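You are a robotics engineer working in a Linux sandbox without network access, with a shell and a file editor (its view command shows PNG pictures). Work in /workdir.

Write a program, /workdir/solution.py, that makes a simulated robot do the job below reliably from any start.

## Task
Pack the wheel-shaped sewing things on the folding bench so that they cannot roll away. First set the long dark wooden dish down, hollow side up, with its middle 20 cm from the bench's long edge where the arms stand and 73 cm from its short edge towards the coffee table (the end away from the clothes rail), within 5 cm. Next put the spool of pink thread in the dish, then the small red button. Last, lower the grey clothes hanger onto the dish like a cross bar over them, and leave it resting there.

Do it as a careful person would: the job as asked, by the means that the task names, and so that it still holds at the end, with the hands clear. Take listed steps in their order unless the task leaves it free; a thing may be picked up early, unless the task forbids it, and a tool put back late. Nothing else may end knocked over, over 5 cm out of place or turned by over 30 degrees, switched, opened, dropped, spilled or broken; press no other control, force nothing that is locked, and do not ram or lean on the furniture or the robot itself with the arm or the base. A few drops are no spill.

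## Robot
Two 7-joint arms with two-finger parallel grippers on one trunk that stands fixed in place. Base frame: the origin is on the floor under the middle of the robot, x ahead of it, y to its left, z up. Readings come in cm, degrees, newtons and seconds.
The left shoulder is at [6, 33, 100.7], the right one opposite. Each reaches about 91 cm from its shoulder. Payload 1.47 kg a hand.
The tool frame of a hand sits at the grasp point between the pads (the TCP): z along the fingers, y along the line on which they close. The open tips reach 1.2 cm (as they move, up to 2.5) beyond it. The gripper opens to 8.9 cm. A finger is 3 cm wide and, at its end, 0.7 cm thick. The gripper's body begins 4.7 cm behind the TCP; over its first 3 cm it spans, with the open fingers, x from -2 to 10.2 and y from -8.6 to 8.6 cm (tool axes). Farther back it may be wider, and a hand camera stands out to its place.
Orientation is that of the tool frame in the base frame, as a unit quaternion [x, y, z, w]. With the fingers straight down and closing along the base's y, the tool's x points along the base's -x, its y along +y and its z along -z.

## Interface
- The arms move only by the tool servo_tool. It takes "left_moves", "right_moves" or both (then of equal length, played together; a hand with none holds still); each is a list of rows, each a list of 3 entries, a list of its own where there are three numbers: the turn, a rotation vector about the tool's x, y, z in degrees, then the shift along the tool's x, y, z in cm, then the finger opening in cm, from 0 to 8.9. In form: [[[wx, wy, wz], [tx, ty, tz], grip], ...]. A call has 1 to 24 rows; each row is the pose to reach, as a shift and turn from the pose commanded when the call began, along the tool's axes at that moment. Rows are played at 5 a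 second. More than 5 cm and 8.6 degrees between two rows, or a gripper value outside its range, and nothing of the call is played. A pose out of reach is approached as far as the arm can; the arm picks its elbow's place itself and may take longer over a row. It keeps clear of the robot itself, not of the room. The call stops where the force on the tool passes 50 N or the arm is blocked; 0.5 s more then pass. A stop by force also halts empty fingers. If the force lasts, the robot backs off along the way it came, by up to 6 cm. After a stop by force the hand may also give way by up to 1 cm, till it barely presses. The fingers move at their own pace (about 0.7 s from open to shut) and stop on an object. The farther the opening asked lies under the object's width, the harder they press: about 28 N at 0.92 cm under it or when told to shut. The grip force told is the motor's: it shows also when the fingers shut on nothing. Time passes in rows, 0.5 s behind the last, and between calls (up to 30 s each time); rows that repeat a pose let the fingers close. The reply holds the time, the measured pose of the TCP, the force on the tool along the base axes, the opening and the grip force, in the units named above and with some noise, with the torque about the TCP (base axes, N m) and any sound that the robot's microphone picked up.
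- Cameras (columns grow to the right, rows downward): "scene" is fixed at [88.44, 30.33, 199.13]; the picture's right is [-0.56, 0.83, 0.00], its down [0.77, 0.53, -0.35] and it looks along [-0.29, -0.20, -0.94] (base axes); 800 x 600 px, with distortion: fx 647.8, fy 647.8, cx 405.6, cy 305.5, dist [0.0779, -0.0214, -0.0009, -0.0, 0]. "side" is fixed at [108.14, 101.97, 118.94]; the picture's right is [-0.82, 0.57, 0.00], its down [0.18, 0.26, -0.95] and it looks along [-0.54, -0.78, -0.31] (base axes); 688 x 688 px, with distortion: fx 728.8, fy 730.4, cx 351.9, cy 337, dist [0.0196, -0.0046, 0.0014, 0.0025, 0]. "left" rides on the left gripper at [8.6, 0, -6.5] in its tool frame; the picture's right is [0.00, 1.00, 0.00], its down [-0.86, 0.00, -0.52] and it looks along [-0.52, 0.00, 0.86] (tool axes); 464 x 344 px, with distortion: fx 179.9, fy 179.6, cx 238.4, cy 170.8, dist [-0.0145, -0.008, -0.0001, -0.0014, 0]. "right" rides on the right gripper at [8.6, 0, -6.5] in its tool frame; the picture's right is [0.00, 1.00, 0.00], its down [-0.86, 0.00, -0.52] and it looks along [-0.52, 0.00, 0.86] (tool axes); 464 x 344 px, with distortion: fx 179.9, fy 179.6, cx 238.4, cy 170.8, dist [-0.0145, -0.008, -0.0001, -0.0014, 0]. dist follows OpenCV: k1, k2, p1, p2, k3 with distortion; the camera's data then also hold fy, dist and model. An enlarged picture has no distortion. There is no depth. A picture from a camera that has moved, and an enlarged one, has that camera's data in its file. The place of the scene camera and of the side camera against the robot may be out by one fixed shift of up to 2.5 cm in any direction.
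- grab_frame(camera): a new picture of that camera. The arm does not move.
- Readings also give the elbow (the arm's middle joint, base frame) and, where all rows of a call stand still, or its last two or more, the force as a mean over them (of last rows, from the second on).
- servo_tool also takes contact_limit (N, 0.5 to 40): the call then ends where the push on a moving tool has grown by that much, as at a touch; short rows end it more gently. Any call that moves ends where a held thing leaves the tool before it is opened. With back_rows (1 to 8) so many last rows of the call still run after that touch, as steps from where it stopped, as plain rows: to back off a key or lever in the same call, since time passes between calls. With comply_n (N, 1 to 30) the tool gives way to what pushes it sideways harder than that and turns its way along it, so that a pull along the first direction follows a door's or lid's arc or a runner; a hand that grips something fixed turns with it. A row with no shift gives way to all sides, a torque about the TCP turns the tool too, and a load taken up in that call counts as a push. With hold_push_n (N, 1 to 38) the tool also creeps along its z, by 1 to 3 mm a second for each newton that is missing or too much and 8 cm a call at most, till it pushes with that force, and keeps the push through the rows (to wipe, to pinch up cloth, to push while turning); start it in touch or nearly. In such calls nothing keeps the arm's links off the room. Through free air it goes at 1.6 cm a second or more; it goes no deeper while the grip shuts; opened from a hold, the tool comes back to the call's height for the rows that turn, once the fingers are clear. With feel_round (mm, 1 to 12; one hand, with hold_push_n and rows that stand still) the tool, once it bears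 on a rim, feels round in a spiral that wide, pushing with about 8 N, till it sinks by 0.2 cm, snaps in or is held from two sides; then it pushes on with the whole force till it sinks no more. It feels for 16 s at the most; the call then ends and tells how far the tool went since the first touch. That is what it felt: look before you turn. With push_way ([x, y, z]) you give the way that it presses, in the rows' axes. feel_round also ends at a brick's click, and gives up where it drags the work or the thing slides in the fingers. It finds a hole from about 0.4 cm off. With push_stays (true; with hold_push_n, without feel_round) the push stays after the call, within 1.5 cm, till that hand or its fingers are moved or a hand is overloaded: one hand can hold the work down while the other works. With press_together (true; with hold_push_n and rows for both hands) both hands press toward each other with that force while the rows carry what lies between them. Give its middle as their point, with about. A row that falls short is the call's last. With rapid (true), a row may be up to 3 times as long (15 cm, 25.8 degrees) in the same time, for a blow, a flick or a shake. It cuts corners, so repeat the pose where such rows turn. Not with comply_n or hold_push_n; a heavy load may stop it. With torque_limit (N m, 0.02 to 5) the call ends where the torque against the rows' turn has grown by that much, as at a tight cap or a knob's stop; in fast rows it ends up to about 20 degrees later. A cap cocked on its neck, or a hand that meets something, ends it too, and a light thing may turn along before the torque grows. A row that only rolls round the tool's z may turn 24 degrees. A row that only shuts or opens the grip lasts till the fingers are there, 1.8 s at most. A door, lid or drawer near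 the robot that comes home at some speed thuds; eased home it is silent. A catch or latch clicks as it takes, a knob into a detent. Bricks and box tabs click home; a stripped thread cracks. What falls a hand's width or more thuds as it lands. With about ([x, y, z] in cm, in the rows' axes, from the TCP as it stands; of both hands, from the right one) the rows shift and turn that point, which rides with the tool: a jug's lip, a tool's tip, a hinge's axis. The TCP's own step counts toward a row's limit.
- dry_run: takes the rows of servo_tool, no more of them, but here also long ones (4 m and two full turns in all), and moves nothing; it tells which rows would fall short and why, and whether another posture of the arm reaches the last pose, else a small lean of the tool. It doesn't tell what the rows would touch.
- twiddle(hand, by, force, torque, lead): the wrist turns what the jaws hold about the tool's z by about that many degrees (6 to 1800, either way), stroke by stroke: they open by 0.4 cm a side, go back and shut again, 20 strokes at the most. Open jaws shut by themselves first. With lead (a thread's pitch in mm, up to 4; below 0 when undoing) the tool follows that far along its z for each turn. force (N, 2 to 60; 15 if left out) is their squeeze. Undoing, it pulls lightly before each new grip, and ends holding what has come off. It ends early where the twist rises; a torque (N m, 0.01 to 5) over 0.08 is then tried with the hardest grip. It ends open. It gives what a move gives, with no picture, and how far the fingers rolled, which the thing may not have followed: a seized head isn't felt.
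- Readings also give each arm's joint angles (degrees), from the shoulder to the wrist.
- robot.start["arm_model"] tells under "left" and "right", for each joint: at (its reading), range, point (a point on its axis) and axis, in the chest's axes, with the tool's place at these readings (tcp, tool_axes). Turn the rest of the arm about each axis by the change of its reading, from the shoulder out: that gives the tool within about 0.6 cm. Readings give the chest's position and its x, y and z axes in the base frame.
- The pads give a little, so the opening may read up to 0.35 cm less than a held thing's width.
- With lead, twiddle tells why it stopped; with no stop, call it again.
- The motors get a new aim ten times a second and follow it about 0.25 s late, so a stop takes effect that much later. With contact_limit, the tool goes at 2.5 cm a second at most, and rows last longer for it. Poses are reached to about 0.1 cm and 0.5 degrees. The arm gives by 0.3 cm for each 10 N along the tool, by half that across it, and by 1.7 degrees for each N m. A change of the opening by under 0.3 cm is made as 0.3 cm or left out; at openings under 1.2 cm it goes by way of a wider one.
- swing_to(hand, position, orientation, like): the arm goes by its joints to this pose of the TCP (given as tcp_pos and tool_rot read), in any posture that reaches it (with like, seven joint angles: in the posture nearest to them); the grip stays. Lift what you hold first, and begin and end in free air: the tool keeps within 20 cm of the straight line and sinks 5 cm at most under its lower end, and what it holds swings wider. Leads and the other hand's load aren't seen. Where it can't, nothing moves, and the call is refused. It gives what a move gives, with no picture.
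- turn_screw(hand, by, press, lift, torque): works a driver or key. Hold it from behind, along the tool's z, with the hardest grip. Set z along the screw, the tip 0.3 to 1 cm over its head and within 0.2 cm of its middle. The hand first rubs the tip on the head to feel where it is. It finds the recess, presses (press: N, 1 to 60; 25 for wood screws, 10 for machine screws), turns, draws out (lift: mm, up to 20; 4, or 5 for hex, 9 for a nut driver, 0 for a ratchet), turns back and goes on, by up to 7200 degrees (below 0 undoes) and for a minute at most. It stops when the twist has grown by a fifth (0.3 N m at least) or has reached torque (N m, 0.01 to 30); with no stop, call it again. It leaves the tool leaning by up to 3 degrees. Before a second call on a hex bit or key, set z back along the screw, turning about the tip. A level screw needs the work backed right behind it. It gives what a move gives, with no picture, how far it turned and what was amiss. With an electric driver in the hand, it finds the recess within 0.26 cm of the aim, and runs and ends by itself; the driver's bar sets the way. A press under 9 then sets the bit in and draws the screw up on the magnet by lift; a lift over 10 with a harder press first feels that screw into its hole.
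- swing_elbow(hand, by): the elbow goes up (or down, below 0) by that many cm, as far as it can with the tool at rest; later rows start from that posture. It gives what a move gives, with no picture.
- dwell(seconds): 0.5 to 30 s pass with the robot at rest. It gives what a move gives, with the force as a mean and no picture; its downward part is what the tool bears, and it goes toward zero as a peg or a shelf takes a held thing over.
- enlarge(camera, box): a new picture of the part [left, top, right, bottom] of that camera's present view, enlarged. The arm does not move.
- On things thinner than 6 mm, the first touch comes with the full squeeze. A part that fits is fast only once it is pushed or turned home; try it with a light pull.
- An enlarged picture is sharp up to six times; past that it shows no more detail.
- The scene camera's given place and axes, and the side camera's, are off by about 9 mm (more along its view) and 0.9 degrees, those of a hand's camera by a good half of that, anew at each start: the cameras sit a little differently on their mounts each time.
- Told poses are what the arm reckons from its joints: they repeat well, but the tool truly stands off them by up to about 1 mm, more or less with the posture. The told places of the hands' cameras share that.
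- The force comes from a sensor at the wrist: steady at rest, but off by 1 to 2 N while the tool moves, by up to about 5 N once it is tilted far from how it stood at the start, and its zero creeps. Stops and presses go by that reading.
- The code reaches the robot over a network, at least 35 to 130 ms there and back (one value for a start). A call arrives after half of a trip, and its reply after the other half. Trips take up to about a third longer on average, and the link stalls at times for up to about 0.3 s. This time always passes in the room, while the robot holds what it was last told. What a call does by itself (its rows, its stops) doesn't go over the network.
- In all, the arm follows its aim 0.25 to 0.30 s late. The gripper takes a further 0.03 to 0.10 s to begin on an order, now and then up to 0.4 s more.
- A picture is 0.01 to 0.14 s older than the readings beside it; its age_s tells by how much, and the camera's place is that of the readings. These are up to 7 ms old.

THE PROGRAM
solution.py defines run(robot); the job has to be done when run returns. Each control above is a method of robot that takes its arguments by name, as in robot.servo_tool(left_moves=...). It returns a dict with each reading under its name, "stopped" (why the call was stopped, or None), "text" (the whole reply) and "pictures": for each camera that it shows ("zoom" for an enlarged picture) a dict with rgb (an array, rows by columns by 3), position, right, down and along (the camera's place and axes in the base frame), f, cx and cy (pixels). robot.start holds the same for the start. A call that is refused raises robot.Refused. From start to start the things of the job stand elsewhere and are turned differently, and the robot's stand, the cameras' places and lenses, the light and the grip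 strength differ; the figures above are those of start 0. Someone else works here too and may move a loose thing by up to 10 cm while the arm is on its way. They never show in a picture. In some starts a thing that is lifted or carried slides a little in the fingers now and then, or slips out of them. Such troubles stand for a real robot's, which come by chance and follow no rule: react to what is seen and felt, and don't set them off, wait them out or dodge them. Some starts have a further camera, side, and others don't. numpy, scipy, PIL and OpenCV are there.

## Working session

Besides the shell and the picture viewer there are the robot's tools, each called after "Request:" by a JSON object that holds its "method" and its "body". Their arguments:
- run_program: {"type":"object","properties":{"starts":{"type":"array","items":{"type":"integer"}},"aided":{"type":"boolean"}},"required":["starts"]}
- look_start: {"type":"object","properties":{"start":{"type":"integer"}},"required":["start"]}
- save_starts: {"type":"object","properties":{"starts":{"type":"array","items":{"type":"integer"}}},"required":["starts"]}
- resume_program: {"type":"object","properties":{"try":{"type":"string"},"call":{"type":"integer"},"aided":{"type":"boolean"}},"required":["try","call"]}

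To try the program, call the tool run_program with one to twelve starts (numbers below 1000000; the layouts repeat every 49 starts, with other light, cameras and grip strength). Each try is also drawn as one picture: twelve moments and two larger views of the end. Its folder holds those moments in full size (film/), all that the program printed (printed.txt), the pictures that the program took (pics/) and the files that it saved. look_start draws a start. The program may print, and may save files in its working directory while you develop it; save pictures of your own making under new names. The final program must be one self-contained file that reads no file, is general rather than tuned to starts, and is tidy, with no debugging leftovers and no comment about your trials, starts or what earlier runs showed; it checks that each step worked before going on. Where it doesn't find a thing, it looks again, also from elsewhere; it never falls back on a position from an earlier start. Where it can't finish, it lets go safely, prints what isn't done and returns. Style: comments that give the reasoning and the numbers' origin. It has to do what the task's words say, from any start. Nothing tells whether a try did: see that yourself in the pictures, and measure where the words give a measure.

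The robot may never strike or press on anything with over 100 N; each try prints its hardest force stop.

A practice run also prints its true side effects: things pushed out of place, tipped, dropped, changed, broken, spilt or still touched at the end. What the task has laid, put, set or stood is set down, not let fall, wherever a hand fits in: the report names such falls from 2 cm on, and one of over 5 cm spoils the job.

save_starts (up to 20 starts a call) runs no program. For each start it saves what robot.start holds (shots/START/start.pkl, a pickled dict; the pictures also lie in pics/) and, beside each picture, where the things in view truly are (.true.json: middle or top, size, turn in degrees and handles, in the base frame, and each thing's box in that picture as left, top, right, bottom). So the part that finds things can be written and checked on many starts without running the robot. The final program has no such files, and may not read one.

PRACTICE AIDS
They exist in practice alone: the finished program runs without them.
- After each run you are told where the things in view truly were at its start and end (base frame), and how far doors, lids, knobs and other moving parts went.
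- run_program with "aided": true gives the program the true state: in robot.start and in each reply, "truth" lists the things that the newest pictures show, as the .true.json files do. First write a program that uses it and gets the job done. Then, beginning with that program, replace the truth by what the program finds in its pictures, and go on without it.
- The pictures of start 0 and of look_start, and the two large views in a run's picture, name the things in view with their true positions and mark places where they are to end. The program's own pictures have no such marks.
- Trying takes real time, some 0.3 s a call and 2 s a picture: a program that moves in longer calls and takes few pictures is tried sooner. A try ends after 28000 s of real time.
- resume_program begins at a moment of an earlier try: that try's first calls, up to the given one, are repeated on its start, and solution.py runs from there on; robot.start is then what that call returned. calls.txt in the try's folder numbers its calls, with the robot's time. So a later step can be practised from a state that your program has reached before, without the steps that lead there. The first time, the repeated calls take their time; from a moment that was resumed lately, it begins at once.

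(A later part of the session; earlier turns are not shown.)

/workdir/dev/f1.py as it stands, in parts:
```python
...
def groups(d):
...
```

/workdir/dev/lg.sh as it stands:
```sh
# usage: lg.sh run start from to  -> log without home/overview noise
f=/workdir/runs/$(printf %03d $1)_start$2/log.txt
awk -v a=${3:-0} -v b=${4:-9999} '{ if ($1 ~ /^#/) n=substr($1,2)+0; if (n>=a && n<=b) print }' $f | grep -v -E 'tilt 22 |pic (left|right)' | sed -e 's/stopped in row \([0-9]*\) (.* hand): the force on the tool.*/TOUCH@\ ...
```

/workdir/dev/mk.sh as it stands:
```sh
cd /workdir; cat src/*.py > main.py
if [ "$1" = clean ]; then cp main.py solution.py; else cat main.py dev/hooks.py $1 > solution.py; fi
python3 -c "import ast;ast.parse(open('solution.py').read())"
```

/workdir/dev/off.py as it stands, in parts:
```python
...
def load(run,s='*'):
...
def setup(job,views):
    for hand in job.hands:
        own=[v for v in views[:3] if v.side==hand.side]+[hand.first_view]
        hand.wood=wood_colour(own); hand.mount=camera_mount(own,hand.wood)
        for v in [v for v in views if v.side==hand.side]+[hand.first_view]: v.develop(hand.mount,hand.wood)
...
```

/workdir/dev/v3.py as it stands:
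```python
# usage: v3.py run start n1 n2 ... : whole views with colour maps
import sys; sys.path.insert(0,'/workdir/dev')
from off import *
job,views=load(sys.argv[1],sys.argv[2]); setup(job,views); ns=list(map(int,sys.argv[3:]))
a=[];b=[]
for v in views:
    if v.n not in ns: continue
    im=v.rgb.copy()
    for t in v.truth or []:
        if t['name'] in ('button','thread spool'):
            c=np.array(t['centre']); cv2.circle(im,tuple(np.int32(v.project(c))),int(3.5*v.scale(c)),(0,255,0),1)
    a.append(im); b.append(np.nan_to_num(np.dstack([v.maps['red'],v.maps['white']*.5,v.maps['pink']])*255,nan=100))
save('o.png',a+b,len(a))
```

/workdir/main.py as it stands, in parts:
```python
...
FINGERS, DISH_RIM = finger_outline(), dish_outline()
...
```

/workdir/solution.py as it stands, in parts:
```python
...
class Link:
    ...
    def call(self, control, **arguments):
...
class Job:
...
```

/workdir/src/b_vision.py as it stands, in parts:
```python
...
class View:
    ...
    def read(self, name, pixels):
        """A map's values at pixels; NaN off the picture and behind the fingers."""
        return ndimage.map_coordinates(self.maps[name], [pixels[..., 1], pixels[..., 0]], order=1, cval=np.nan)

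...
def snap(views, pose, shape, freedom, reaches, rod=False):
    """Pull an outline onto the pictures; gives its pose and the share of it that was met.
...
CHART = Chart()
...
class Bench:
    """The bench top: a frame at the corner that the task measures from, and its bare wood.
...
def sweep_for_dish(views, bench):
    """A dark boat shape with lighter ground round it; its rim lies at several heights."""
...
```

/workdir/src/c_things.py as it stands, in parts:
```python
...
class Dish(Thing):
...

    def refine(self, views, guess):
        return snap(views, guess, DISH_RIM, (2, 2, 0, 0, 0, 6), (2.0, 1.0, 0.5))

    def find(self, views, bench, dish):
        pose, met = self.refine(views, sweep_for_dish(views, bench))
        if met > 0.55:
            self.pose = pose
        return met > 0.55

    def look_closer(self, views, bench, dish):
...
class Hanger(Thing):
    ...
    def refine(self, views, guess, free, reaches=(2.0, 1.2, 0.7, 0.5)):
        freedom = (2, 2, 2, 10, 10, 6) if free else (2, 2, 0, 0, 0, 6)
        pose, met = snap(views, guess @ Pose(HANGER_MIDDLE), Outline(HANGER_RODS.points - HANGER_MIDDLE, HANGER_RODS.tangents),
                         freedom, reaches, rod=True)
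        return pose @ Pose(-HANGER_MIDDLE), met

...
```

```bash
cd /workdir && time python3 dev/f1.py 14 15 2>&1 | cut -c1-170
```

```text
[('/workdir/runs/015_start30', 3, 'dish lost')]
spool 117
 weakest true / wrong
   ('014', '15', 88, 3, 'spool', (0.15, 0.13), 61.5, (0.15, 0.13, [67.8, -65.8, 78.2]))
   ('014', '15', 100, 3, 'spool', (0.17, 0.15), 61.5, (0.17, 0.15, [67.8, -65.8, 78.2]))
   ('014', '15', 112, 3, 'spool', (0.18, 0.13), 62.4, (0.18, 0.13, [67.7, -66.7, 78.2]))
   ('014', '15', 124, 3, 'spool', (0.17, 0.15), 61.5, (0.17, 0.15, [67.4, -65.8, 78.2]))
   ('014', '15', 136, 5, 'spool', (0.17, 0.14), 61.7, (0.17, 0.14, [67.5, -66.0, 78.2]))
   ('014', '15', 154, 7, 'spool', (0.53, 0.31), 15.4, (0.53, 0.31, [51.9, -5.7, 77.4]))
   ('014', '15', 178, 3, 'spool', (0.15, 0.14), 61.4, (0.15, 0.14, [67.8, -65.7, 78.2]))
   ('014', '15', 190, 3, 'spool', (0.15, 0.14), 61.5, (0.15, 0.14, [67.7, -65.8, 78.2]))
   ('014', '15', 202, 9, 'spool', (0.51, 0.28), 15.3, (0.51, 0.28, [52.0, -5.7, 77.4]))
   ('014', '16', 121, 3, 'spool', (1.57, 0.51), 0.3, (0.74, 0.69, [68.4, 3.2, 79.9]))
   ('015', '35', 130, 3, 'spool', (1.56, 0.53), 0.3, (0.58, 0.23, [66.7, 13.5, 81.5]))
   ('015', '35', 180, 3, 'spool', (1.55, 0.53), 0.3, (0.62, 0.24, [66.7, 13.5, 81.5]))
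   ('014', '17', 123, 3, 'spool', (1.65, 0.54), 0.2, (0, 0, None))
   ('014', '9', 129, 3, 'spool', (1.54, 0.54), 0.2, (0, 0, None))
   ('014', '10', 123, 3, 'spool', (1.66, 0.55), 0.1, (0.44, 0.25, [73.9, -1.8, 80.7]))
   ('015', '15', 129, 3, 'spool', (1.62, 0.55), 0.1, (0.17, 0.15, [67.8, -65.8, 78.2]))
   ('014', '13', 209, 3, 'spool', (1.53, 0.58), 0.4, (0.43, 0.33, [75.2, 4.2, 80.0]))
   ('014', '20', 183, 5, 'spool', (2.55, 0.6), 0.4, (0, 0, None))
   ('015', '23', 86, 3, 'spool', (1.53, 0.6), 0.2, (0.53, 0.28, [68.1, 3.5, 78.2]))
   ('015', '27', 129, 3, 'spool', (1.57, 0.61), 0.4, (0.25, 0.26, [82.8, -15.0, 77.4]))
   ('014', '19', 72, 3, 'spool', (1.84, 0.62), 0.2, (0.29, 0.27, [75.5, -60.1, 78.2]))
   ('015', '14', 145, 3, 'spool', (1.56, 0.62), 0.3, (0.48, 0.31, [67.7, 1.6, 78.2]))
 strongest false
   ('014', '16', 121, 3, 'spool', (1.57, 0.51), 0.3, (0.74, 0.69, [68.4, 3.2, 79.9]))
   ('014', '20', 123, 5, 'spool', (2.99, 0.71), 0.6, (0.73, 0.53, [59.9, 2.2, 78.2]))
   ('014', '20', 95, 5, 'spool', (3.09, 0.7), 0.4, (0.68, 0.51, [59.8, 2.3, 78.2]))
   ('015', '28', 125, 3, 'spool', (1.78, 0.63), 0.2, (0.69, 0.51, [59.4, 3.3, 78.2]))
   ('015', '35', 3, 3, 'spool', (2.11, 0.75), 0.2, (0.46, 0.46, [64.9, 44.6, 78.2]))
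   ('014', '12', 168, 3, 'spool', (1.57, 0.66), 0.4, (0.81, 0.45, [72.4, 1.9, 80.0]))
   ('015', '28', 3, 3, 'spool', (2.05, 0.71), 0.2, (0.7, 0.44, [57.0, 34.3, 78.2]))
   ('015', '35', 82, 3, 'spool', (1.94, 0.73), 0.4, (0.54, 0.41, [60.5, -1.8, 78.2]))
button 117
 weakest true / wrong
   ('014', '15', 154, 7, 'button', (0.06, 0.06), 1.3, (0, 0, None))
   ('014', '15', 202, 9, 'button', (0.09, 0.08), 1.3, (0, 0, None))
   ('015', '25', 78, 3, 'button', (0.56, 0.32), 0.3, (0, 0, None))
   ('014', '10', 123, 3, 'button', (0.72, 0.4), 0.5, (0, 0, None))
   ('014', '16', 81, 3, 'button', (0.82, 0.42), 0.3, (0, 0, None))
   ('014', '16', 3, 3, 'button', (0.85, 0.44), 0.3, (0.12, 0.12, [67.3, -66.0, 76.2]))
   ('014', '16', 35, 3, 'button', (0.89, 0.46), 0.2, (0.11, 0.11, [67.7, -65.8, 76.2]))
   ('014', '22', 35, 3, 'button', (0.91, 0.47), 0.6, (0, 0, None))
   ('014', '22', 3, 3, 'button', (0.92, 0.48), 0.5, (0, 0, None))
   ('015', '27', 3, 3, 'button', (1.3, 0.48), 0.2, (0, 0, None))
   ('015', '28', 35, 3, 'button', (0.65, 0.48), 0.1, (0, 0, None))
   ('014', '19', 36, 3, 'button', (0.93, 0.49), 0.4, (0, 0, None))
   ('015', '25', 3, 3, 'button', (0.98, 0.49), 0.4, (0, 0, None))
   ('015', '25', 39, 3, 'button', (0.95, 0.49), 0.5, (0, 0, None))
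   ('015', '27', 35, 3, 'button', (1.28, 0.49), 0.2, (0, 0, None))
   ('014', '13', 71, 3, 'button', (1.41, 0.5), 0.3, (0, 0, None))
   ('014', '9', 3, 3, 'button', (1.44, 0.5), 0.4, (0.19, 0.19, [46.4, 96.7, 76.2]))
   ('015', '23', 3, 3, 'button', (1.25, 0.5), 0.4, (0, 0, None))
   ('015', '23', 86, 3, 'button', (0.98, 0.5), 0.5, (0, 0, None))
   ('015', '27', 81, 3, 'button', (1.21, 0.5), 0.1, (0, 0, None))
   ('015', '28', 3, 3, 'button', (0.69, 0.5), 0.1, (0.2, 0.2, [70.4, -61.1, 76.2]))
   ('015', '32', 35, 3, 'button', (1.11, 0.5), 0.3, (0, 0, None))
 strongest false
   ('015', '14', 145, 3, 'button', (1.07, 0.55), 0.6, (0.23, 0.23, [67.1, -2.4, 81.1]))
   ('015', '28', 125, 3, 'button', (1.28, 0.77), 0.3, (0.21, 0.21, [63.8, 6.5, 76.2]))
   ('015', '28', 3, 3, 'button', (0.69, 0.5), 0.1, (0.2, 0.2, [70.4, -61.1, 76.2]))
   ('014', '17', 3, 3, 'button', (1.41, 0.52), 0.3, (0.2, 0.19, [51.5, 97.8, 76.2]))
   ('014', '9', 3, 3, 'button', (1.44, 0.5), 0.4, (0.19, 0.19, [46.4, 96.7, 76.2]))
   ('014', '16', 3, 3, 'button', (0.85, 0.44), 0.3, (0.12, 0.12, [67.3, -66.0, 76.2]))
   ('014', '16', 121, 3, 'button', (1.55, 0.7), 0.1, (0.12, 0.12, [67.6, -65.9, 76.2]))
   ('014', '16', 35, 3, 'button', (0.89, 0.46), 0.2, (0.11, 0.11, [67.7, -65.8, 76.2]))
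real	2m2.412s
user	3m41.233s
sys	0m5.846s
```

```bash
cd /workdir && head -30 runs/015_start30/log.txt | cut -c1-200; python3 dev/v3.py 15 30 3 4 6
```

```text
   #1 t3.7 swing left [54.3, 37.99, 110.73] yaw 0 tilt 22 F[0.1, -0.1, 0.1] w8.87 q[-5, -16, -1, 118, 3, 56, -8] 
   #2 t7.1 swing right [54.45, -38.08, 110.71] yaw -0 tilt 22 F[0.0, 0.0, -0.2] w8.87 q[-5, -15, -2, 117, 3, 56, -8] 
   #3 pic left
   #4 pic right
   #5 t9.4 swing right [54.45, -0.06, 110.72] yaw -0 tilt 22 F[-0.4, 0.2, -0.1] w8.87 q[38, 7, 2, 91, -15, 65, 44] 
   #6 pic right
   #7 t12.2 swing right [54.53, -37.99, 110.69] yaw 0 tilt 22 F[-0.1, 0.0, -0.1] w8.87 q[-6, -15, -1, 117, 3, 56, -8] 
    snap 90 met 0.94 shift [0.04, 0.7]
    snap 90 met 0.96 shift [0.02, 0.06]
    snap 102 met 0.71 shift [0.56, 0.23]
    snap 108 met 0.85 shift [0.22, 0.43]
FOUND (1.5s)
  dish [71.3, 30.03, 77.0] yaw 83.8 | err [-0.5, -0.27] z 80.6 yaw -96.0 tilt 0
  spool [55.01, -6.06, 79.15] yaw 0.0 sc 1.53 | err [-0.19, 0.14] z 78.1 yaw -86.0 tilt 0
  button [64.82, -2.76, 77.2] yaw 0.0 sc 0.86 | err [-0.48, 0.04] z 76.2 yaw -146.0 tilt 0
  hanger [58.85, -44.73, 77.35] yaw 90.4 tilt 0.0 raised False | err [-0.35, 0.27] z 76.4 yaw -90.0 tilt 90
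   #8 t16.7 swing right [64.11, -12.87, 96.97] yaw 19 tilt 0 F[-0.2, 0.0, 0.0] w8.87 q[19, 29, 0, 77, 0, 74, 0] 
   #9 t19.8 servo right [63.9, -13.11, 84.43] yaw 19 tilt 0 F[0.2, 0.0, 0.0] w3.0 q[18, 34, 1, 90, 0, 55, 0] 
   #10 t24.9 servo right [63.97, -13.02, 78.45] yaw 19 tilt 0 F[-0.2, 0.0, 0.8] w3.0 q[18, 40, 1, 92, 0, 48, 1] stopped in row 23 (right hand): the force on the tool changed by as much as was asked; t
   #11 t27.2 servo right [64.07, -13.04, 84.48] yaw 19 tilt 0 F[0.1, -0.1, -0.1] w3.0 q[18, 35, 1, 89, 0, 56, 0] 
   #12 t29.5 servo right [64.05, -12.98, 96.93] yaw 19 tilt 0 F[0.1, 0.0, 0.0] w3.0 q[18, 29, 1, 78, 0, 74, 0] 
TOUCH 76.03 stereo 77.0
BENCH (3.0s) [51.75, -70.25, 76.03] 0.0 goal [71.75, 2.75, 76.03] [([-0.27, 0.15, 0.73], [0.36, 0.0, -0.59]), ([0.01, -0.31, 0.15], [-0.03, 0.0, 0.05])]
   #13 t31.1 servo right [64.04, -12.98, 96.91] yaw 19 tilt 0 F[0.3, 0.0, 0.0] w8.83 q[18, 29, 1, 78, 0, 74, 0] 
   #14 t32.9 swing right [54.44, -38.11, 110.75] yaw 0 tilt 22 F[0.1, -0.1, -0.2] w8.83 q[-6, -15, -1, 117, 3, 56, -9] 
   #15 pic left
   #16 pic right
   #17 t35.8 swing right [54.48, -0.21, 110.73] yaw 0 tilt 22 F[0.0, 0.1, -0.1] w8.83 q[37, 7, 2, 92, -15, 65, 43] 
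   #18 pic right
   #19 t38.5 swing right [54.53, -37.95, 110.77] yaw -0 tilt 22 F[0.2, 0.1, 0.3] w8.83 q[-7, -15, 0, 117, 3, 56, -8] 
```

View /workdir/pics/o.png

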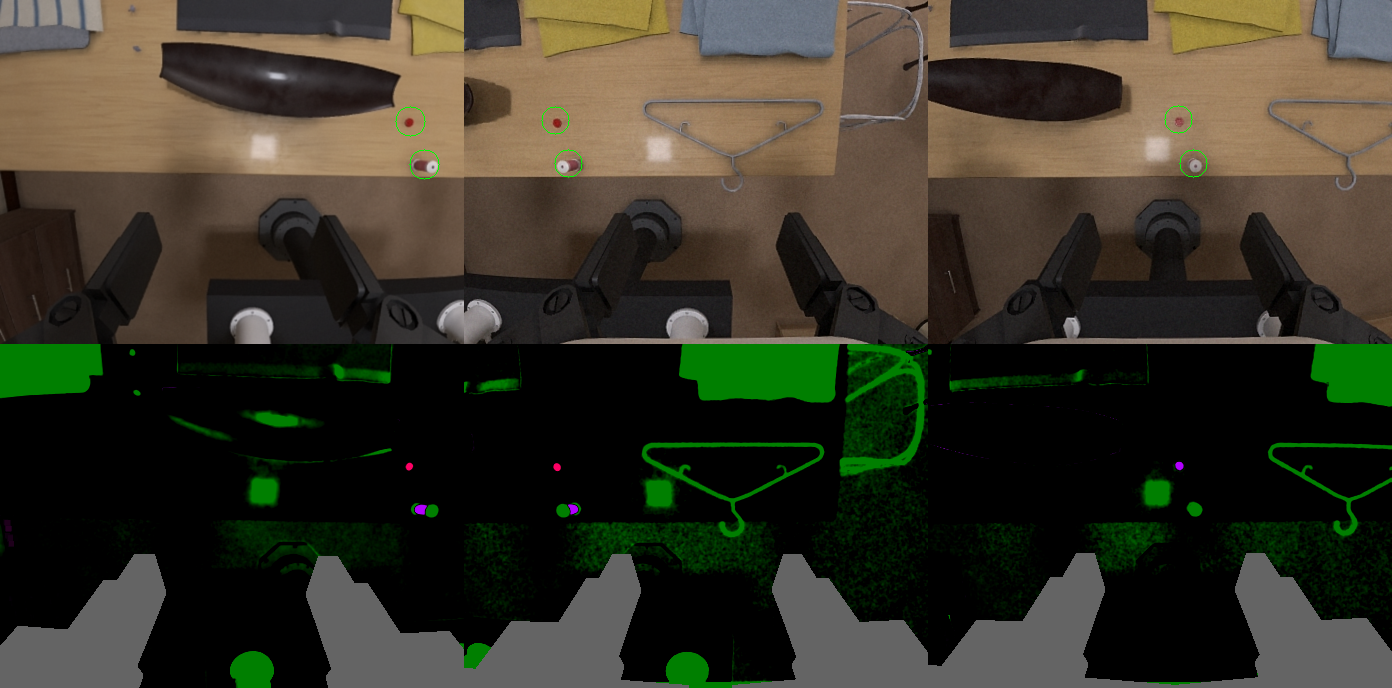

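```bash
cd /workdir && sh dev/lg.sh 15 30 19 62 | cut -c1-170; for d in runs/01[345]_*; do echo -n "$d: "; grep "snap 102" $d/log.txt | awk '{printf "%s ",$4}'; echo; done | cut -c1-200
```

```text
    snap 102 met 0.51 shift [0.93, 0.45]
   #20 t40.6 swing left [65.25, 11.85, 103.55] yaw -0 tilt 15 F[0.3, -0.3, -0.3] w8.87 q[21, 19, 0, 86, -6, 62, 24] 
   #23 t44.5 swing right [65.43, -11.9, 103.47] yaw 0 tilt 15 F[-0.2, -0.1, 0.1] w8.83 q[20, 19, 1, 86, -7, 61, 24] 
    snap 102 met 0.64 shift [0.98, 0.03]
    snap 108 met 0.98 shift [0.29, 0.18]
FOUND (2.4s)
  dish [71.81, 30.07, 76.03] yaw 84.0 | err [0.01, -0.23] z 80.6 yaw -96.0 tilt 0
  spool [54.86, -6.21, 78.18] yaw 0.0 sc 3.45 | err [-0.34, -0.01] z 78.1 yaw -86.0 tilt 0
  button [64.96, -2.8, 76.23] yaw 0.0 sc 2.45 | err [-0.34, 0.0] z 76.2 yaw -146.0 tilt 0
  hanger [58.96, -45.21, 76.38] yaw 90.2 tilt 0.0 raised False | err [-0.24, -0.21] z 76.4 yaw -90.0 tilt 90
PLAN (0.6s) button right cost 0 from [64.96, -2.8, 78.48] yaw 30 tilt 0 to [62.0, -7.0, 78.48] yaw 30 tilt 0 on False
   #26 t50.8 swing right [64.93, -2.64, 96.03] yaw 30 tilt 0 F[0.2, 0.2, 0.0] w8.83 q[27, 42, 1, 57, -1, 80, -2] 
   #27 t54.0 servo right [65.02, -2.94, 84.47] yaw 30 tilt 0 F[0.1, 0.0, 0.1] w3.72 q[26, 45, 1, 71, -1, 63, -2] 
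  CHECK button [65.18, -2.89, 76.23] yaw 0.0 sc 0.74 | err [-0.12, -0.09] z 76.2 yaw -146.0 tilt 0
   #29 t55.6 servo right [65.13, -2.92, 84.51] yaw 30 tilt 0 F[0.1, 0.0, 0.1] w3.72 q[26, 46, 1, 71, -1, 64, -2] 
   #30 t60.8 servo right [65.18, -2.84, 78.4] yaw 30 tilt 0 F[0.3, 0.1, 0.4] w3.72 q[26, 51, 1, 72, -1, 57, -2] TOUCH@23
   #31 t62.3 servo right [65.18, -2.85, 78.4] yaw 30 tilt 0 F[0.4, 0.0, 0.3] w3.72 q[26, 51, 1, 72, -1, 57, -2] 
   #32 t63.7 servo right [65.18, -2.82, 78.47] yaw 30 tilt 0 F[0.7, -0.2, 1.9] w2.17 q[26, 50, 1, 72, -1, 57, -2] 
   #33 t65.2 servo right [65.2, -2.84, 79.31] yaw 30 tilt 0 F[0.2, -0.1, 0.1] w2.17 q[26, 50, 1, 72, -1, 58, -2] held [0.11, 0.03, 2.31] tilt 0 
   #34 t67.0 servo right [61.98, -6.9, 79.18] yaw 30 tilt 0 F[0.1, 0.0, 0.3] w2.17 q[24, 40, 1, 89, -1, 51, -5] held [0.11, 0.07, 2.28] tilt 0 
   #35 t68.5 servo right [61.98, -6.92, 79.27] yaw 30 tilt 0 F[0.2, -0.1, 0.0] w2.17 q[24, 40, 1, 89, -1, 51, -5] held [0.12, 0.05, 2.27] tilt 0 
   #36 t70.4 servo right [62.03, -6.94, 78.48] yaw 30 tilt 0 F[0.1, 0.0, 0.5] w2.17 q[24, 41, 1, 89, -1, 50, -5] held [0.09, 0.01, 2.28] tilt 0 TOUCH@7
   #37 t71.7 servo right [62.03, -6.94, 78.47] yaw 30 tilt 0 F[0.0, -0.1, 0.1] w3.15 q[24, 41, 1, 89, -1, 50, -5] 
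   #38 t73.9 servo right [61.98, -6.96, 84.48] yaw 30 tilt 0 F[0.1, -0.3, 0.0] w3.15 q[24, 36, 2, 88, -1, 57, -5] 
   #39 t76.0 servo right [61.99, -6.97, 96.04] yaw 30 tilt 0 F[0.0, -0.2, 0.2] w3.15 q[23, 30, 2, 77, -1, 73, -5] 
   #40 t77.4 servo right [62.0, -6.97, 96.02] yaw 30 tilt 0 F[0.1, -0.2, 0.1] w8.87 q[23, 30, 2, 77, -1, 73, -5] 
    snap 102 met 0.55 shift [0.96, 0.39]
    snap 108 met 0.97 shift [0.19, 0.33]
FOUND (1.3s)
  dish [71.68, 30.06, 76.03] yaw 84.4 | err [-0.12, -0.24] z 80.6 yaw -96.0 tilt 0
  spool [54.84, -6.22, 78.18] yaw 0.0 sc 2.04 | err [-0.36, -0.02] z 78.1 yaw -86.0 tilt 0
  button [61.71, -6.86, 76.23] yaw 0.0 sc 1.51 | err [-0.39, 0.04] z 76.2 yaw -146.0 tilt 0
  hanger [58.93, -45.11, 76.38] yaw 90.3 tilt 0.0 raised False | err [-0.27, -0.11] z 76.4 yaw -90.0 tilt 90
PLAN (0.4s) dish left cost 16 from [66.11, 30.6, 79.83] yaw 84 tilt 60 to [66.15, 2.75, 79.83] yaw 90 tilt 60 on True
   #47 t87.9 swing left [65.64, 29.85, 99.44] yaw 0 tilt 25 F[0.1, 0.2, -0.4] w8.87 q[-2, 7, 5, 112, -4, 36, 6] 
    snap 102 met 0.90 shift [0.72, 0.26]
  CHECK dish [71.91, 30.73, 76.03] yaw 84.1 | err [0.11, 0.43] z 80.6 yaw -96.0 tilt 0
   #49 t90.8 swing left [62.14, 31.64, 96.02] yaw 84 tilt 60 F[0.3, 0.1, 0.0] w8.87 q[-9, 8, 5, 146, -14, -34, 96] 
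   #50 t94.2 servo left [61.9, 31.85, 82.33] yaw 84 tilt 60 F[0.4, 0.2, 0.1] w2.68 q[-3, 35, 0, 142, -9, -56, 90] 
    snap 102 met 1.00 shift [1.09, 0.67]
  CHECK dish [71.17, 29.93, 76.03] yaw 84.8 | err [-0.63, -0.37] z 80.6 yaw -96.0 tilt 0
   #54 t101.1 servo left [62.09, 31.74, 82.35] yaw 84 tilt 60 F[0.4, 0.5, -0.1] w2.68 q[-3, 35, 0, 141, -9, -56, 90] 
   #55 t105.1 servo left [66.29, 31.27, 79.75] yaw 85 tilt 60 F[0.3, 0.3, 0.0] w2.68 q[-2, 43, 1, 131, -7, -53, 90] 
      ~~ wooden dish [71.8, 30.3, 80.6] yaw -96.0 tilt 0 -> [72.2, 30.2, 80.9] yaw -95.0 tilt 4
   #56 t106.5 servo left [66.45, 31.14, 80.17] yaw 84 tilt 61 F[1.5, -0.8, 3.9] w0.91 q[-2, 43, 1, 131, -7, -55, 89] 
   #57 t109.0 servo left [66.37, 31.31, 83.3] yaw 85 tilt 71 F[0.5, 0.4, -3.0] w0.87 q[-3, 45, 2, 131, -7, -67, 89] held [-0.25, 3.01, 5.2] tilt 2 
   #58 t113.1 servo left [66.26, 2.89, 83.68] yaw 90 tilt 73 F[0.9, 0.4, 0.2] w0.0 q[33, 58, 13, 100, 48, -64, 63] held [2.55, -0.85, 7.93] tilt 0 stopped in row 18 (left
Looking again: the thing has left the fingers.
   #59 t115.1 servo left [61.43, 2.8, 85.16] yaw 90 tilt 73 F[0.6, 0.5, 0.0] w0.0 q[34, 52, 16, 110, 50, -69, 65] 
   #60 t117.2 servo left [61.48, 2.83, 96.04] yaw 90 tilt 73 F[0.4, 0.1, -0.1] w0.0 q[33, 36, 18, 113, 59, -62, 54] 
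   #61 t118.8 servo left [61.48, 2.83, 96.01] yaw 90 tilt 73 F[0.4, 0.1, -0.1] w8.87 q[33, 36, 18, 113, 59, -62, 54] 
runs/013_start1: 0.96 0.96 0.95 0.93 1.00 0.95 0.79 0.89 0.95 0.80 0.96 
runs/013_start11: 0.99 0.96 0.98 0.90 0.91 1.00 0.98 0.85 0.97 0.91 0.97 0.88 0.92 
runs/013_start18: 0.80 0.68 0.67 0.67 0.96 0.88 0.88 0.96 0.88 0.87 0.88 0.87 0.92 0.88 0.88 0.85 
runs/013_start2: 0.95 0.95 0.94 1.00 0.95 0.92 0.98 0.94 0.97 0.94 0.89 0.92 
runs/013_start24: 0.64 0.91 0.92 0.91 0.97 0.91 0.71 0.91 0.79 0.93 0.93 0.79 0.90 
runs/013_start26: 0.87 0.88 0.88 0.88 0.88 0.93 1.00 0.80 0.81 0.85 0.80 0.80 0.74 0.80 
runs/013_start33: 0.94 0.93 0.93 0.92 0.92 0.96 0.80 0.93 0.80 0.88 0.82 0.80 0.80 0.82 
runs/013_start8: 0.96 0.96 0.96 0.92 0.97 0.90 0.73 0.92 0.87 0.91 0.84 0.85 
runs/014_start10: 0.67 0.65 0.66 0.96 1.00 0.64 0.72 0.69 0.67 0.70 0.65 0.90 0.66 
runs/014_start12: 0.95 0.96 0.96 0.98 0.96 0.97 1.00 0.86 0.93 0.93 0.88 0.85 0.88 0.91 
runs/014_start13: 0.91 0.94 0.92 0.91 0.93 0.92 0.94 0.78 0.81 0.92 0.99 0.78 0.92 0.79 0.82 0.89 0.79 0.86 0.76 0.73 0.77 
runs/014_start14: 0.51 0.60 0.52 0.61 0.53 0.62 0.52 0.61 0.50 0.61 0.93 0.96 0.65 0.83 0.66 0.65 0.66 
runs/014_start15: 0.64 0.79 0.74 0.93 1.00 0.67 0.68 0.68 0.67 0.68 0.66 0.67 0.67 0.67 0.66 0.67 
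runs/014_start16: 0.65 0.61 0.61 0.91 1.00 0.65 0.66 0.63 0.64 0.68 0.64 0.86 0.64 
runs/014_start17: 0.91 0.91 0.95 0.96 0.98 0.71 0.93 0.75 0.72 0.73 0.74 0.73 0.72 
runs/014_start19: 0.92 0.91 0.92 0.92 1.00 0.79 0.82 0.86 0.81 0.82 0.79 0.89 0.74 
runs/014_start20: 0.52 0.61 0.47 0.56 0.48 0.55 0.47 0.56 0.82 0.95 0.54 0.60 0.74 0.45 0.61 0.91 0.48 0.58 0.91 0.43 0.60 
runs/014_start22: 0.93 0.92 0.94 0.93 0.94 0.99 0.77 0.98 0.78 0.68 0.75 0.74 0.77 
runs/014_start4: 0.83 0.88 0.85 0.91 0.93 0.99 0.87 0.79 0.86 0.86 0.86 0.93 0.83 
runs/014_start9: 0.78 0.72 0.69 0.86 0.99 0.80 0.59 0.77 0.71 0.78 0.77 0.75 
runs/015_start14: 0.54 0.58 0.50 0.60 0.50 0.60 0.51 0.60 0.92 0.96 0.65 0.77 0.67 0.95 0.66 0.81 0.65 
runs/015_start15: 0.65 0.80 0.80 0.93 1.00 0.68 0.78 0.69 0.92 0.68 0.77 0.67 
runs/015_start23: 0.93 0.91 1.00 0.97 0.91 0.94 0.91 0.84 0.94 0.90 0.90 
runs/015_start25: 0.60 0.62 0.91 0.96 0.90 0.88 0.80 0.84 0.82 0.91 0.98 0.63 0.64 0.88 0.98 0.84 0.83 0.91 0.88 0.90 0.92 0.90 
runs/015_start27: 0.81 0.79 0.78 0.90 0.98 0.63 0.93 0.57 0.90 0.57 0.69 0.59 
runs/015_start28: 0.99 0.98 0.97 0.99 0.94 0.98 0.97 0.97 0.97 1.00 0.97 0.94 0.96 
runs/015_start29: 0.72 0.80 0.67 0.77 0.93 1.00 0.66 0.84 0.66 0.76 0.65 0.78 0.67 
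runs/015_start30: 0.71 0.51 0.64 0.55 0.90 1.00 0.72 0.91 0.96 0.78 0.63 0.71 0.95 0.81 0.81 0.72 
runs/015_start31: 0.92 0.93 0.93 1.00 0.91 0.84 0.92 0.94 0.91 0.90 0.90 
runs/015_start32: 0.63 0.61 0.61 0.61 0.93 0.95 0.68 0.69 0.69 0.63 0.72 0.90 0.64 
runs/015_start34: 0.76 0.87 0.85 0.88 0.91 1.00 0.90 0.95 0.89 0.96 0.90 0.90 0.89 
runs/015_start35: 0.95 0.95 0.94 0.98 1.00 0.92 0.96 0.93 0.90 0.93 0.90 0.90 0.93 0.88 0.91 0.91 0.92 
```

```bash
cd /workdir && cat > dev/d1.py <<'E'
# true and false levels of the dish's and hanger's find
import sys; sys.path.insert(0,'/workdir/dev')
from f1 import *
def one(d):
    run,s=re.search(r'(\d+)_start(\d+)',d).groups()
    job,views=load(run,s); setup(job,views); V={v.n:v for v in views}
    job.bench=Bench(views[:3],76.05); out=[]; T={}
    G=list(groups(d))
    for k,g in enumerate(G):
        vs=[V[n] for n in g][:3]
        for v in vs: T.update({t['name']:t for t in v.truth or []})
        if k not in (0,len(G)//2,len(G)-1): continue
        b=job.bench
        pose,met=job.dish.refine(vs,sweep_for_dish(vs,b))
        F=(2,2,0,0,0,6)
        loose=[snap(vs,pose,DISH_RIM,F,(r,)) for r in (0.8,1.2)]
        c=np.array(T['wooden dish']['centre'])
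        b2=copy.copy(b); b2.on_top=b.on_top&(np.linalg.norm(CHART.xy-c[:2],axis=-1)>25)
        fp,fm=job.dish.refine(vs,sweep_for_dish(vs,b2))
        fl=[snap(vs,fp,DISH_RIM,F,(r,))[1] for r in (0.8,1.2)]
        out.append([int(run),int(s),k,met,loose[0][1],loose[1][1],fm,*fl,np.linalg.norm((pose.p-c)[:2]),*[np.linalg.norm((l[0].p-c)[:2]) for l in loose]])
    return out
if __name__=='__main__':
    ds=sorted(sum([glob.glob(f'/workdir/runs/{int(r):03d}_*') for r in sys.argv[1:]],[]))
    R=np.array([r for o in Pool(2).map(one,ds,1) for r in o])
    np.set_printoptions(precision=2,suppress=True,linewidth=200)
    print(R[np.argsort(R[:,3])[:12]]); print(np.percentile(R[:,3:],[0,10,50,90,100],axis=0))
E
time python3 dev/d1.py 13 14 15
```

```text
[[14.   20.    7.    0.44  0.62  0.86  0.15  0.16  0.21  0.48  0.49  0.34]
 [14.   20.    0.    0.48  0.61  0.84  0.23  0.32  0.37  0.27  0.25  0.27]
 [14.   14.    4.    0.49  0.78  0.95  0.06  0.08  0.1   0.38  0.4   0.47]
 [15.   14.    0.    0.5   0.74  0.94  0.21  0.28  0.34  0.29  0.34  0.36]
 [14.   14.    0.    0.51  0.78  0.94  0.09  0.19  0.32  0.33  0.36  0.43]
 [15.   30.    0.    0.54  0.81  0.95  0.08  0.1   0.13  0.61  0.59  0.45]
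 [14.   20.    4.    0.55  0.62  0.93  0.14  0.18  0.26  0.56  0.52  0.48]
 [15.   27.    3.    0.6   0.73  0.86  0.18  0.24  0.27  0.19  0.13  0.06]
 [15.   32.    0.    0.61  0.65  0.92  0.26  0.25  0.26  0.26  0.21  0.18]
 [15.   27.    6.    0.61  0.79  0.83  0.23  0.28  0.31  0.36  0.33  0.2 ]
 [15.   25.    0.    0.63  0.93  0.99  0.2   0.23  0.31  0.3   0.25  0.2 ]
 [14.   16.    0.    0.64  0.77  0.97  0.13  0.18  0.23  0.07  0.05  0.04]]
[[0.44 0.61 0.81 0.06 0.08 0.1  0.07 0.02 0.04]
 [0.62 0.73 0.86 0.11 0.14 0.17 0.12 0.12 0.1 ]
 [0.82 0.93 0.96 0.17 0.23 0.28 0.28 0.25 0.22]
 [0.95 0.99 1.   0.23 0.3  0.38 0.52 0.5  0.46]
 [0.99 1.   1.   0.35 0.4  0.49 0.83 0.82 0.81]]
real	1m7.173s
user	2m6.609s
sys	0m5.847s
```

```bash
cd /workdir && python3 - <<'E'
p='src/c_things.py'; s=open(p).read()
s=s.replace('''    def refine(self, views, guess):
        return snap(views, guess, DISH_RIM, (2, 2, 0, 0, 0, 6), (2.0, 1.0, 0.5))

    def find(self, views, bench, dish):
        pose, met = self.refine(views, sweep_for_dish(views, bench))
        if met > 0.55:
            self.pose = pose
        return met > 0.55
''','''    def refine(self, views, guess, reaches=(2.0, 1.0, 0.5)):
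        return snap(views, guess, DISH_RIM, (2, 2, 0, 0, 0, 6), reaches)

    def find(self, views, bench, dish):
        """From afar the two cameras may disagree by 1 cm, so the fit is left that loose."""
        pose, met = self.refine(views, sweep_for_dish(views, bench), reaches=(2.0, 1.2, 1.2))
        if met > 0.6:
            self.pose = pose
        return met > 0.6
''')
open(p,'w').write(s)
E
sh dev/mk.sh
sed -i 's/pose,met=job.dish.refine(vs,sweep_for_dish(vs,b))/pose,met=job.dish.refine(vs,sweep_for_dish(vs,b),(2,1.2,1.2))/; s/fp,fm=job.dish.refine(vs,sweep_for_dish(vs,b2))/fp,fm=job.dish.refine(vs,sweep_for_dish(vs,b2),(2,1.2,1.2))/' dev/d1.py; python3 dev/d1.py 13 14 15 | tail -8
for d in runs/01[345]_*; do echo -n "$d: "; grep -B3 "FOUND" $d/log.txt | grep "snap 108" | awk '{printf "%s ",$4}'; echo; done | cut -c1-200
```

```text
 [15.   27.    0.    0.87  0.9   0.87  0.39  0.35  0.39  0.1   0.13  0.1 ]
 [13.   33.    8.    0.87  0.79  0.85  0.19  0.16  0.18  0.25  0.3   0.25]
 [15.   14.    4.    0.88  0.79  0.93  0.27  0.22  0.27  0.41  0.43  0.41]]
[[0.8  0.61 0.81 0.12 0.1  0.11 0.03 0.02 0.03]
 [0.87 0.74 0.86 0.17 0.14 0.17 0.1  0.12 0.1 ]
 [0.95 0.92 0.95 0.27 0.23 0.29 0.22 0.24 0.22]
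 [1.   0.99 1.   0.37 0.31 0.38 0.46 0.49 0.45]
 [1.   1.   1.   0.5  0.45 0.49 0.81 0.83 0.81]]
runs/013_start1: 0.92 0.94 0.94 0.93 0.94 0.94 0.23 0.33 0.96 
runs/013_start11: 0.95 0.96 0.95 0.89 0.96 0.96 0.96 0.23 0.33 0.95 
runs/013_start18: 0.95 0.97 0.97 0.96 0.97 0.96 0.97 0.96 0.97 0.97 0.26 0.99 0.99 
runs/013_start2: 0.83 0.96 0.96 0.96 0.96 0.97 0.25 0.99 0.99 
runs/013_start24: 0.90 1.00 1.00 1.00 1.00 1.00 1.00 0.21 0.26 0.97 
runs/013_start26: 0.93 0.94 0.92 0.93 0.92 0.92 0.84 0.93 0.24 0.93 0.95 
runs/013_start33: 0.99 1.00 1.00 1.00 0.99 1.00 1.00 0.99 0.29 0.36 0.98 
runs/013_start8: 0.97 0.97 0.96 0.96 0.96 0.96 0.25 0.95 0.96 
runs/014_start10: 0.88 0.95 0.97 0.96 0.99 0.99 0.98 0.24 0.33 0.89 
runs/014_start12: 0.96 0.99 0.99 0.99 0.99 0.98 0.99 0.99 0.26 1.00 1.00 
runs/014_start13: 0.91 0.96 0.97 0.96 0.95 0.96 0.93 0.97 0.95 0.97 0.93 0.25 0.11 0.97 
runs/014_start14: 0.88 0.87 0.87 0.88 0.86 1.00 0.98 0.99 0.99 
runs/014_start15: 0.95 0.97 0.96 0.96 0.97 0.97 0.97 0.96 0.96 0.85 0.84 0.97 0.96 
runs/014_start16: 0.83 0.96 0.97 0.96 0.96 0.96 0.96 0.22 0.33 0.91 
runs/014_start17: 1.00 0.99 1.00 1.00 0.99 0.99 0.99 0.26 0.80 0.81 
runs/014_start19: 0.92 0.92 0.92 0.92 0.92 0.93 0.92 0.23 0.97 0.97 
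runs/014_start20: 0.79 0.86 0.89 0.88 0.89 0.90 0.89 0.19 0.81 0.81 
runs/014_start22: 0.95 0.99 1.00 0.99 0.99 0.98 0.98 0.23 0.88 0.88 
runs/014_start4: 0.97 0.95 0.97 0.97 0.95 0.95 0.95 0.25 0.97 0.97 
runs/014_start9: 0.93 0.94 0.96 0.95 0.94 0.95 0.24 0.91 0.91 
runs/015_start14: 0.88 0.88 0.88 0.87 0.98 0.98 0.99 0.22 0.73 0.74 
runs/015_start15: 0.95 0.97 0.97 0.96 0.97 0.96 0.24 0.92 0.92 
runs/015_start23: 0.90 0.99 0.99 0.99 0.99 0.25 0.98 1.00 
runs/015_start25: 0.67 1.00 1.00 0.99 0.97 0.99 0.97 0.98 0.97 0.98 0.98 0.97 0.98 0.22 0.95 0.95 
runs/015_start27: 0.92 0.96 0.87 0.89 0.98 0.89 0.25 0.96 0.96 
runs/015_start28: 0.92 0.97 0.97 0.96 0.97 0.96 0.97 0.23 0.96 0.96 
runs/015_start29: 0.94 0.99 0.99 0.99 1.00 0.98 0.99 0.25 0.97 0.96 
runs/015_start30: 0.85 0.98 0.97 0.98 0.98 0.98 0.98 0.26 0.96 0.96 
runs/015_start31: 0.99 1.00 0.99 1.00 0.99 0.26 0.99 0.99 
runs/015_start32: 0.98 1.00 0.99 0.99 0.99 0.98 0.98 0.23 0.97 0.96 
runs/015_start34: 0.98 1.00 1.00 0.99 1.00 0.99 0.99 0.27 0.97 0.97 
runs/015_start35: 0.96 0.96 0.96 0.96 0.96 0.96 0.22 0.98 0.98 0.96 0.23 0.98 0.98 0.20 0.99 0.99 
```

```bash
cd /workdir && sh dev/lg.sh 14 15 70 90 | cut -c1-200; cat > dev/mkres.py <<'E'
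# usage: mkres.py run start : builds solution.py with the start data of that try embedded (for resume only)
import sys,pickle,base64,zlib,os
st,_=pickle.load(open(f'/workdir/runs/{int(sys.argv[1]):03d}_start{sys.argv[2]}/views.pkl','rb'))
st=dict(st); st['pictures']={k:v for k,v in st['pictures'].items() if k in('left','right')}
extra=open(sys.argv[3]).read() if len(sys.argv)>3 else ''
open('/tmp/res.py','w').write(f'''
import base64 as _b,zlib as _z
_ST=_pk.loads(_z.decompress(_b.b64decode({base64.b64encode(zlib.compress(pickle.dumps(st)))!r})))
class _Proxy:
    def __init__(s,r): s._r=r; s.start=_ST
    def __getattr__(s,n): return getattr(s._r,n)
_oi2=Job.__init__
def _init2(s,robot): _oi2(s,robot); s.link.call('dwell',seconds=0.5)
Job.__init__=_init2
_run2=run
def run(robot): _run2(_Proxy(robot))
'''+extra)
os.system('sh /workdir/dev/mk.sh /tmp/res.py')
E
python3 dev/mkres.py 14 15; ls -la solution.py; sed -n 80,90p runs/014_start15/calls.txt | cut -c1-150
```

```text
    snap 102 met 0.68 shift [0.3, 2.45]
    snap 108 met 0.97 shift [0.18, 0.04]
FOUND (1.4s)
  dish [68.28, 6.4, 76.08] yaw 92.5 | err [0.38, -0.4] z 80.6 yaw -88.0 tilt 0
  spool [56.55, -21.35, 78.23] yaw 0.0 sc 1.62 | err [0.55, -0.15] z 78.1 yaw 79.0 tilt 0
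  button [51.98, -5.1, 76.28] yaw 0.0 sc 1.45 | err [0.38, 0.0] z 76.2 yaw 12.0 tilt 0
  hanger [54.82, -40.17, 76.43] yaw 90.0 tilt 0.0 raised False | err [0.62, -0.17] z 76.4 yaw -90.0 tilt 90
PLAN (0.1s) spool left cost 9 from [56.1, -20.91, 79.62] yaw -45 tilt 15 to [67.73, 6.69, 81.77] yaw -28 tilt 15 on True
   #76 t148.5 swing left [56.18, -20.78, 96.2] yaw -45 tilt 15 F[0.3, 0.7, 0.6] w8.89 q[47, 46, 1, 56, -1, 63, 3] 
   #77 t151.7 servo left [55.98, -21.0, 85.52] yaw -45 tilt 15 F[0.5, 0.5, 0.7] w4.6 q[47, 50, 1, 66, -2, 49, 3] 
  CHECK spool [56.01, -21.16, 78.23] yaw 0.0 sc 0.79 | err [0.01, 0.04] z 78.1 yaw 79.0 tilt 0
   #79 t153.4 servo left [55.57, -20.76, 85.6] yaw -45 tilt 15 F[0.5, 0.6, 0.5] w4.6 q[47, 49, 1, 68, -2, 48, 4] 
   #80 t158.1 servo left [55.58, -20.67, 79.61] yaw -45 tilt 15 F[0.4, 0.4, 0.5] w4.6 q[47, 53, 1, 70, -2, 42, 4] 
   #81 t159.9 servo left [55.56, -20.66, 79.6] yaw -45 tilt 15 F[0.6, 0.5, 0.6] w2.73 q[47, 53, 1, 71, -2, 41, 3] 
   #82 t161.6 servo left [55.56, -20.64, 80.67] yaw -45 tilt 15 F[0.3, 0.6, 0.3] w2.73 q[47, 52, 1, 71, -2, 42, 3] held [0.37, 0.01, 1.62] tilt 0 
   #83 t164.5 servo left [56.89, -2.73, 80.53] yaw -33 tilt 15 F[0.1, 0.4, 0.7] w1.83 q[36, 32, -1, 107, 0, 26, 2] held [7.71, -3.12, 5.36] tilt 90 stopped in row 11 (left hand): the held thing left t
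Looking again: the thing has left the fingers.
      ~~ thread spool [66.0, -5.0, 77.4] yaw 30.0 tilt 90 -> [67.2, -4.3, 77.4] yaw 31.0 tilt 90
   #84 t166.5 servo left [56.9, -2.72, 85.6] yaw -33 tilt 15 F[0.3, 0.6, 0.6] w1.83 q[36, 26, -1, 106, 0, 33, 2] 
   #85 t168.6 servo left [56.9, -2.69, 96.04] yaw -33 tilt 15 F[0.4, 0.4, 0.3] w1.83 q[36, 19, -1, 99, 0, 47, 2] 
   #86 t170.3 servo left [56.91, -2.7, 96.01] yaw -33 tilt 15 F[0.4, 0.3, 0.4] w8.89 q[36, 19, -1, 99, 0, 47, 2] 
-rw-r--r-- 1 agent agent 813514 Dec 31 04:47 solution.py
80 158.1 s servo_tool
81 159.9 s servo_tool
82 161.6 s servo_tool
83 164.5 s servo_tool
84 166.5 s servo_tool
85 168.6 s servo_tool
86 170.3 s servo_tool
87 172.8 s swing_to
88 172.9 s grab_frame
89 173.1 s grab_frame
90 175.7 s swing_to
```

Request:
{"method": "resume_program", "body": {"try": "014_start15", "call": 86, "aided": true}}

```text
start 15: the program ran to its end; ended at 613 s after 214 calls; force stops 0; side effects: none; picture: runs/016_start15/film.png
truly, at the start (base frame, cm): wooden dish middle [61.6, 37.8, 80.6], turned -80.0 degrees; front of the bench top [60.0, 0.0, 76.0], turned -90.0 degrees; thread spool middle [61.4, -9.4, 78.1], turned 76.0 degrees; button middle [51.6, -5.1, 76.2], turned 12.0 degrees; clothes hanger middle [54.2, -40.0, 76.4], turned -90.0 degrees
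truly, at the end (base frame, cm): wooden dish middle [68.2, 7.4, 80.6], turned -86.0 degrees; front of the bench top [60.0, 0.0, 76.0], turned -90.0 degrees; thread spool middle [68.3, 7.0, 79.4], turned 5.0 degrees; button middle [69.4, 3.8, 78.6], turned -111.0 degrees; clothes hanger middle [68.2, 10.3, 81.2], turned -175.0 degrees
d s D S B [the thing has left the fingers] B H => Done
```

```bash
cd /workdir && sh dev/lg.sh 16 15 0 214 | grep -E "FOUND|spool|PLAN|Looking|~~|AIM" | cut -c1-190
```

```text
FOUND (15.1s)
  spool [67.56, 21.69, 77.15] yaw 0.0 LYING | err [0.36, 25.99] z 77.4 yaw 31.0 tilt 90
FOUND (24.5s)
  spool [67.58, 21.57, 77.52] yaw 0.0 LYING | err [0.38, 25.87] z 77.4 yaw 31.0 tilt 90
PLAN (0.3s) dish left cost 14 from [62.65, 6.34, 79.92] yaw 93 tilt 60 to [60.15, 52.75, 79.92] yaw 90 tilt 60 on False
      ~~ wooden dish [67.9, 6.8, 80.6] yaw -88.0 tilt 0 -> [68.2, 6.8, 80.9] yaw -87.0 tilt 4
      ~~ wooden dish [66.3, 52.4, 80.9] yaw -89.0 tilt 5 -> [65.9, 52.4, 80.6] yaw -88.0 tilt 0
FOUND (1.3s)
  spool [67.61, -4.29, 77.52] yaw 124.6 LYING sc 1.84 | err [0.41, 0.01] z 77.4 yaw 31.0 tilt 90
PLAN (0.2s) spool right cost 4 from [67.61, -4.29, 78.92] yaw 35 tilt 0 to [58.0, -5.0, 78.92] yaw -0 tilt 0 on False
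  CHECK spool [67.46, -4.27, 77.52] yaw -54.8 LYING sc 0.77 | err [0.26, 0.03] z 77.4 yaw 31.0 tilt 90
FOUND (1.6s)
  spool [58.51, -4.93, 77.52] yaw 86.3 LYING sc 1.72 | err [0.51, -0.03] z 77.4 yaw -3.0 tilt 90
PLAN (0.2s) dish left cost 12 from [60.43, 52.32, 79.92] yaw 91 tilt 60 to [62.15, 7.75, 79.92] yaw 90 tilt 60 on True
      ~~ wooden dish [65.9, 52.4, 80.6] yaw -88.0 tilt 0 -> [66.3, 52.4, 80.9] yaw -88.0 tilt 4
      ~~ wooden dish [68.4, 7.4, 80.9] yaw -87.0 tilt 4 -> [68.0, 7.4, 80.6] yaw -88.0 tilt 0
FOUND (1.2s)
  spool [58.5, -4.93, 77.52] yaw 85.2 LYING sc 1.64 | err [0.5, -0.03] z 77.4 yaw -3.0 tilt 90
PLAN (0.0s) spool left cost 11 from [57.9, -4.88, 79.23] yaw -5 tilt 15 to [67.83, 7.15, 81.37] yaw 3 tilt 15 on True
  CHECK spool [58.09, -4.97, 77.52] yaw 93.1 LYING sc 0.67 | err [0.09, -0.07] z 77.4 yaw -3.0 tilt 90
  AIM shift [-0.02, -0.09, 0.0] grip change [0.0, 0.0]
      ~~ thread spool [68.4, 7.1, 79.5] yaw 2.0 tilt 90 -> [68.1, 7.1, 79.4] yaw 3.0 tilt 89
FOUND (1.5s)
  spool [68.47, 7.05, 79.62] yaw 95.4 ON LYING sc 1.76 | err [0.37, -0.05] z 79.4 yaw 3.0 tilt 89
PLAN (0.1s) button left cost 16 from [52.11, -5.09, 78.57] yaw -45 tilt 0 to [68.74, 1.47, 81.43] yaw -87 tilt 10 on True
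Looking again: the thing has left the fingers.
FOUND (1.6s)
  spool [68.46, 7.11, 79.62] yaw 96.0 ON LYING sc 1.70 | err [0.36, 0.01] z 79.4 yaw 3.0 tilt 89
PLAN (0.2s) button left cost 26 from [58.36, 0.15, 78.57] yaw 0 tilt 0 to [68.73, 1.53, 81.42] yaw -87 tilt 10 on True
  AIM shift [-0.02, -0.15, 0.0] grip change [0.0, 0.0]
      ~~ button [68.6, 1.1, 79.4] yaw -117.0 tilt 10 -> [69.4, 3.8, 78.6] yaw -111.0 tilt 17
FOUND (1.4s)
  spool [68.59, 7.17, 79.62] yaw 98.5 ON LYING sc 1.51 | err [0.29, 0.17] z 79.4 yaw 5.0 tilt 89
PLAN (0.2s) hanger right cost 17 from [65.57, -42.11, 78.54] yaw 90 tilt 0 to [67.3, -1.46, 83.47] yaw 5 tilt 0 on True
  AIM shift [-0.32, 0.83, 0.0] grip change [0.57, 1.31]
FOUND (2.5s)
  spool [68.59, 7.16, 79.62] yaw 98.8 ON LYING sc 1.49 | err [0.29, 0.16] z 79.4 yaw 5.0 tilt 89
Done: the dish is at its place with spool and button in it and the hanger across.
```

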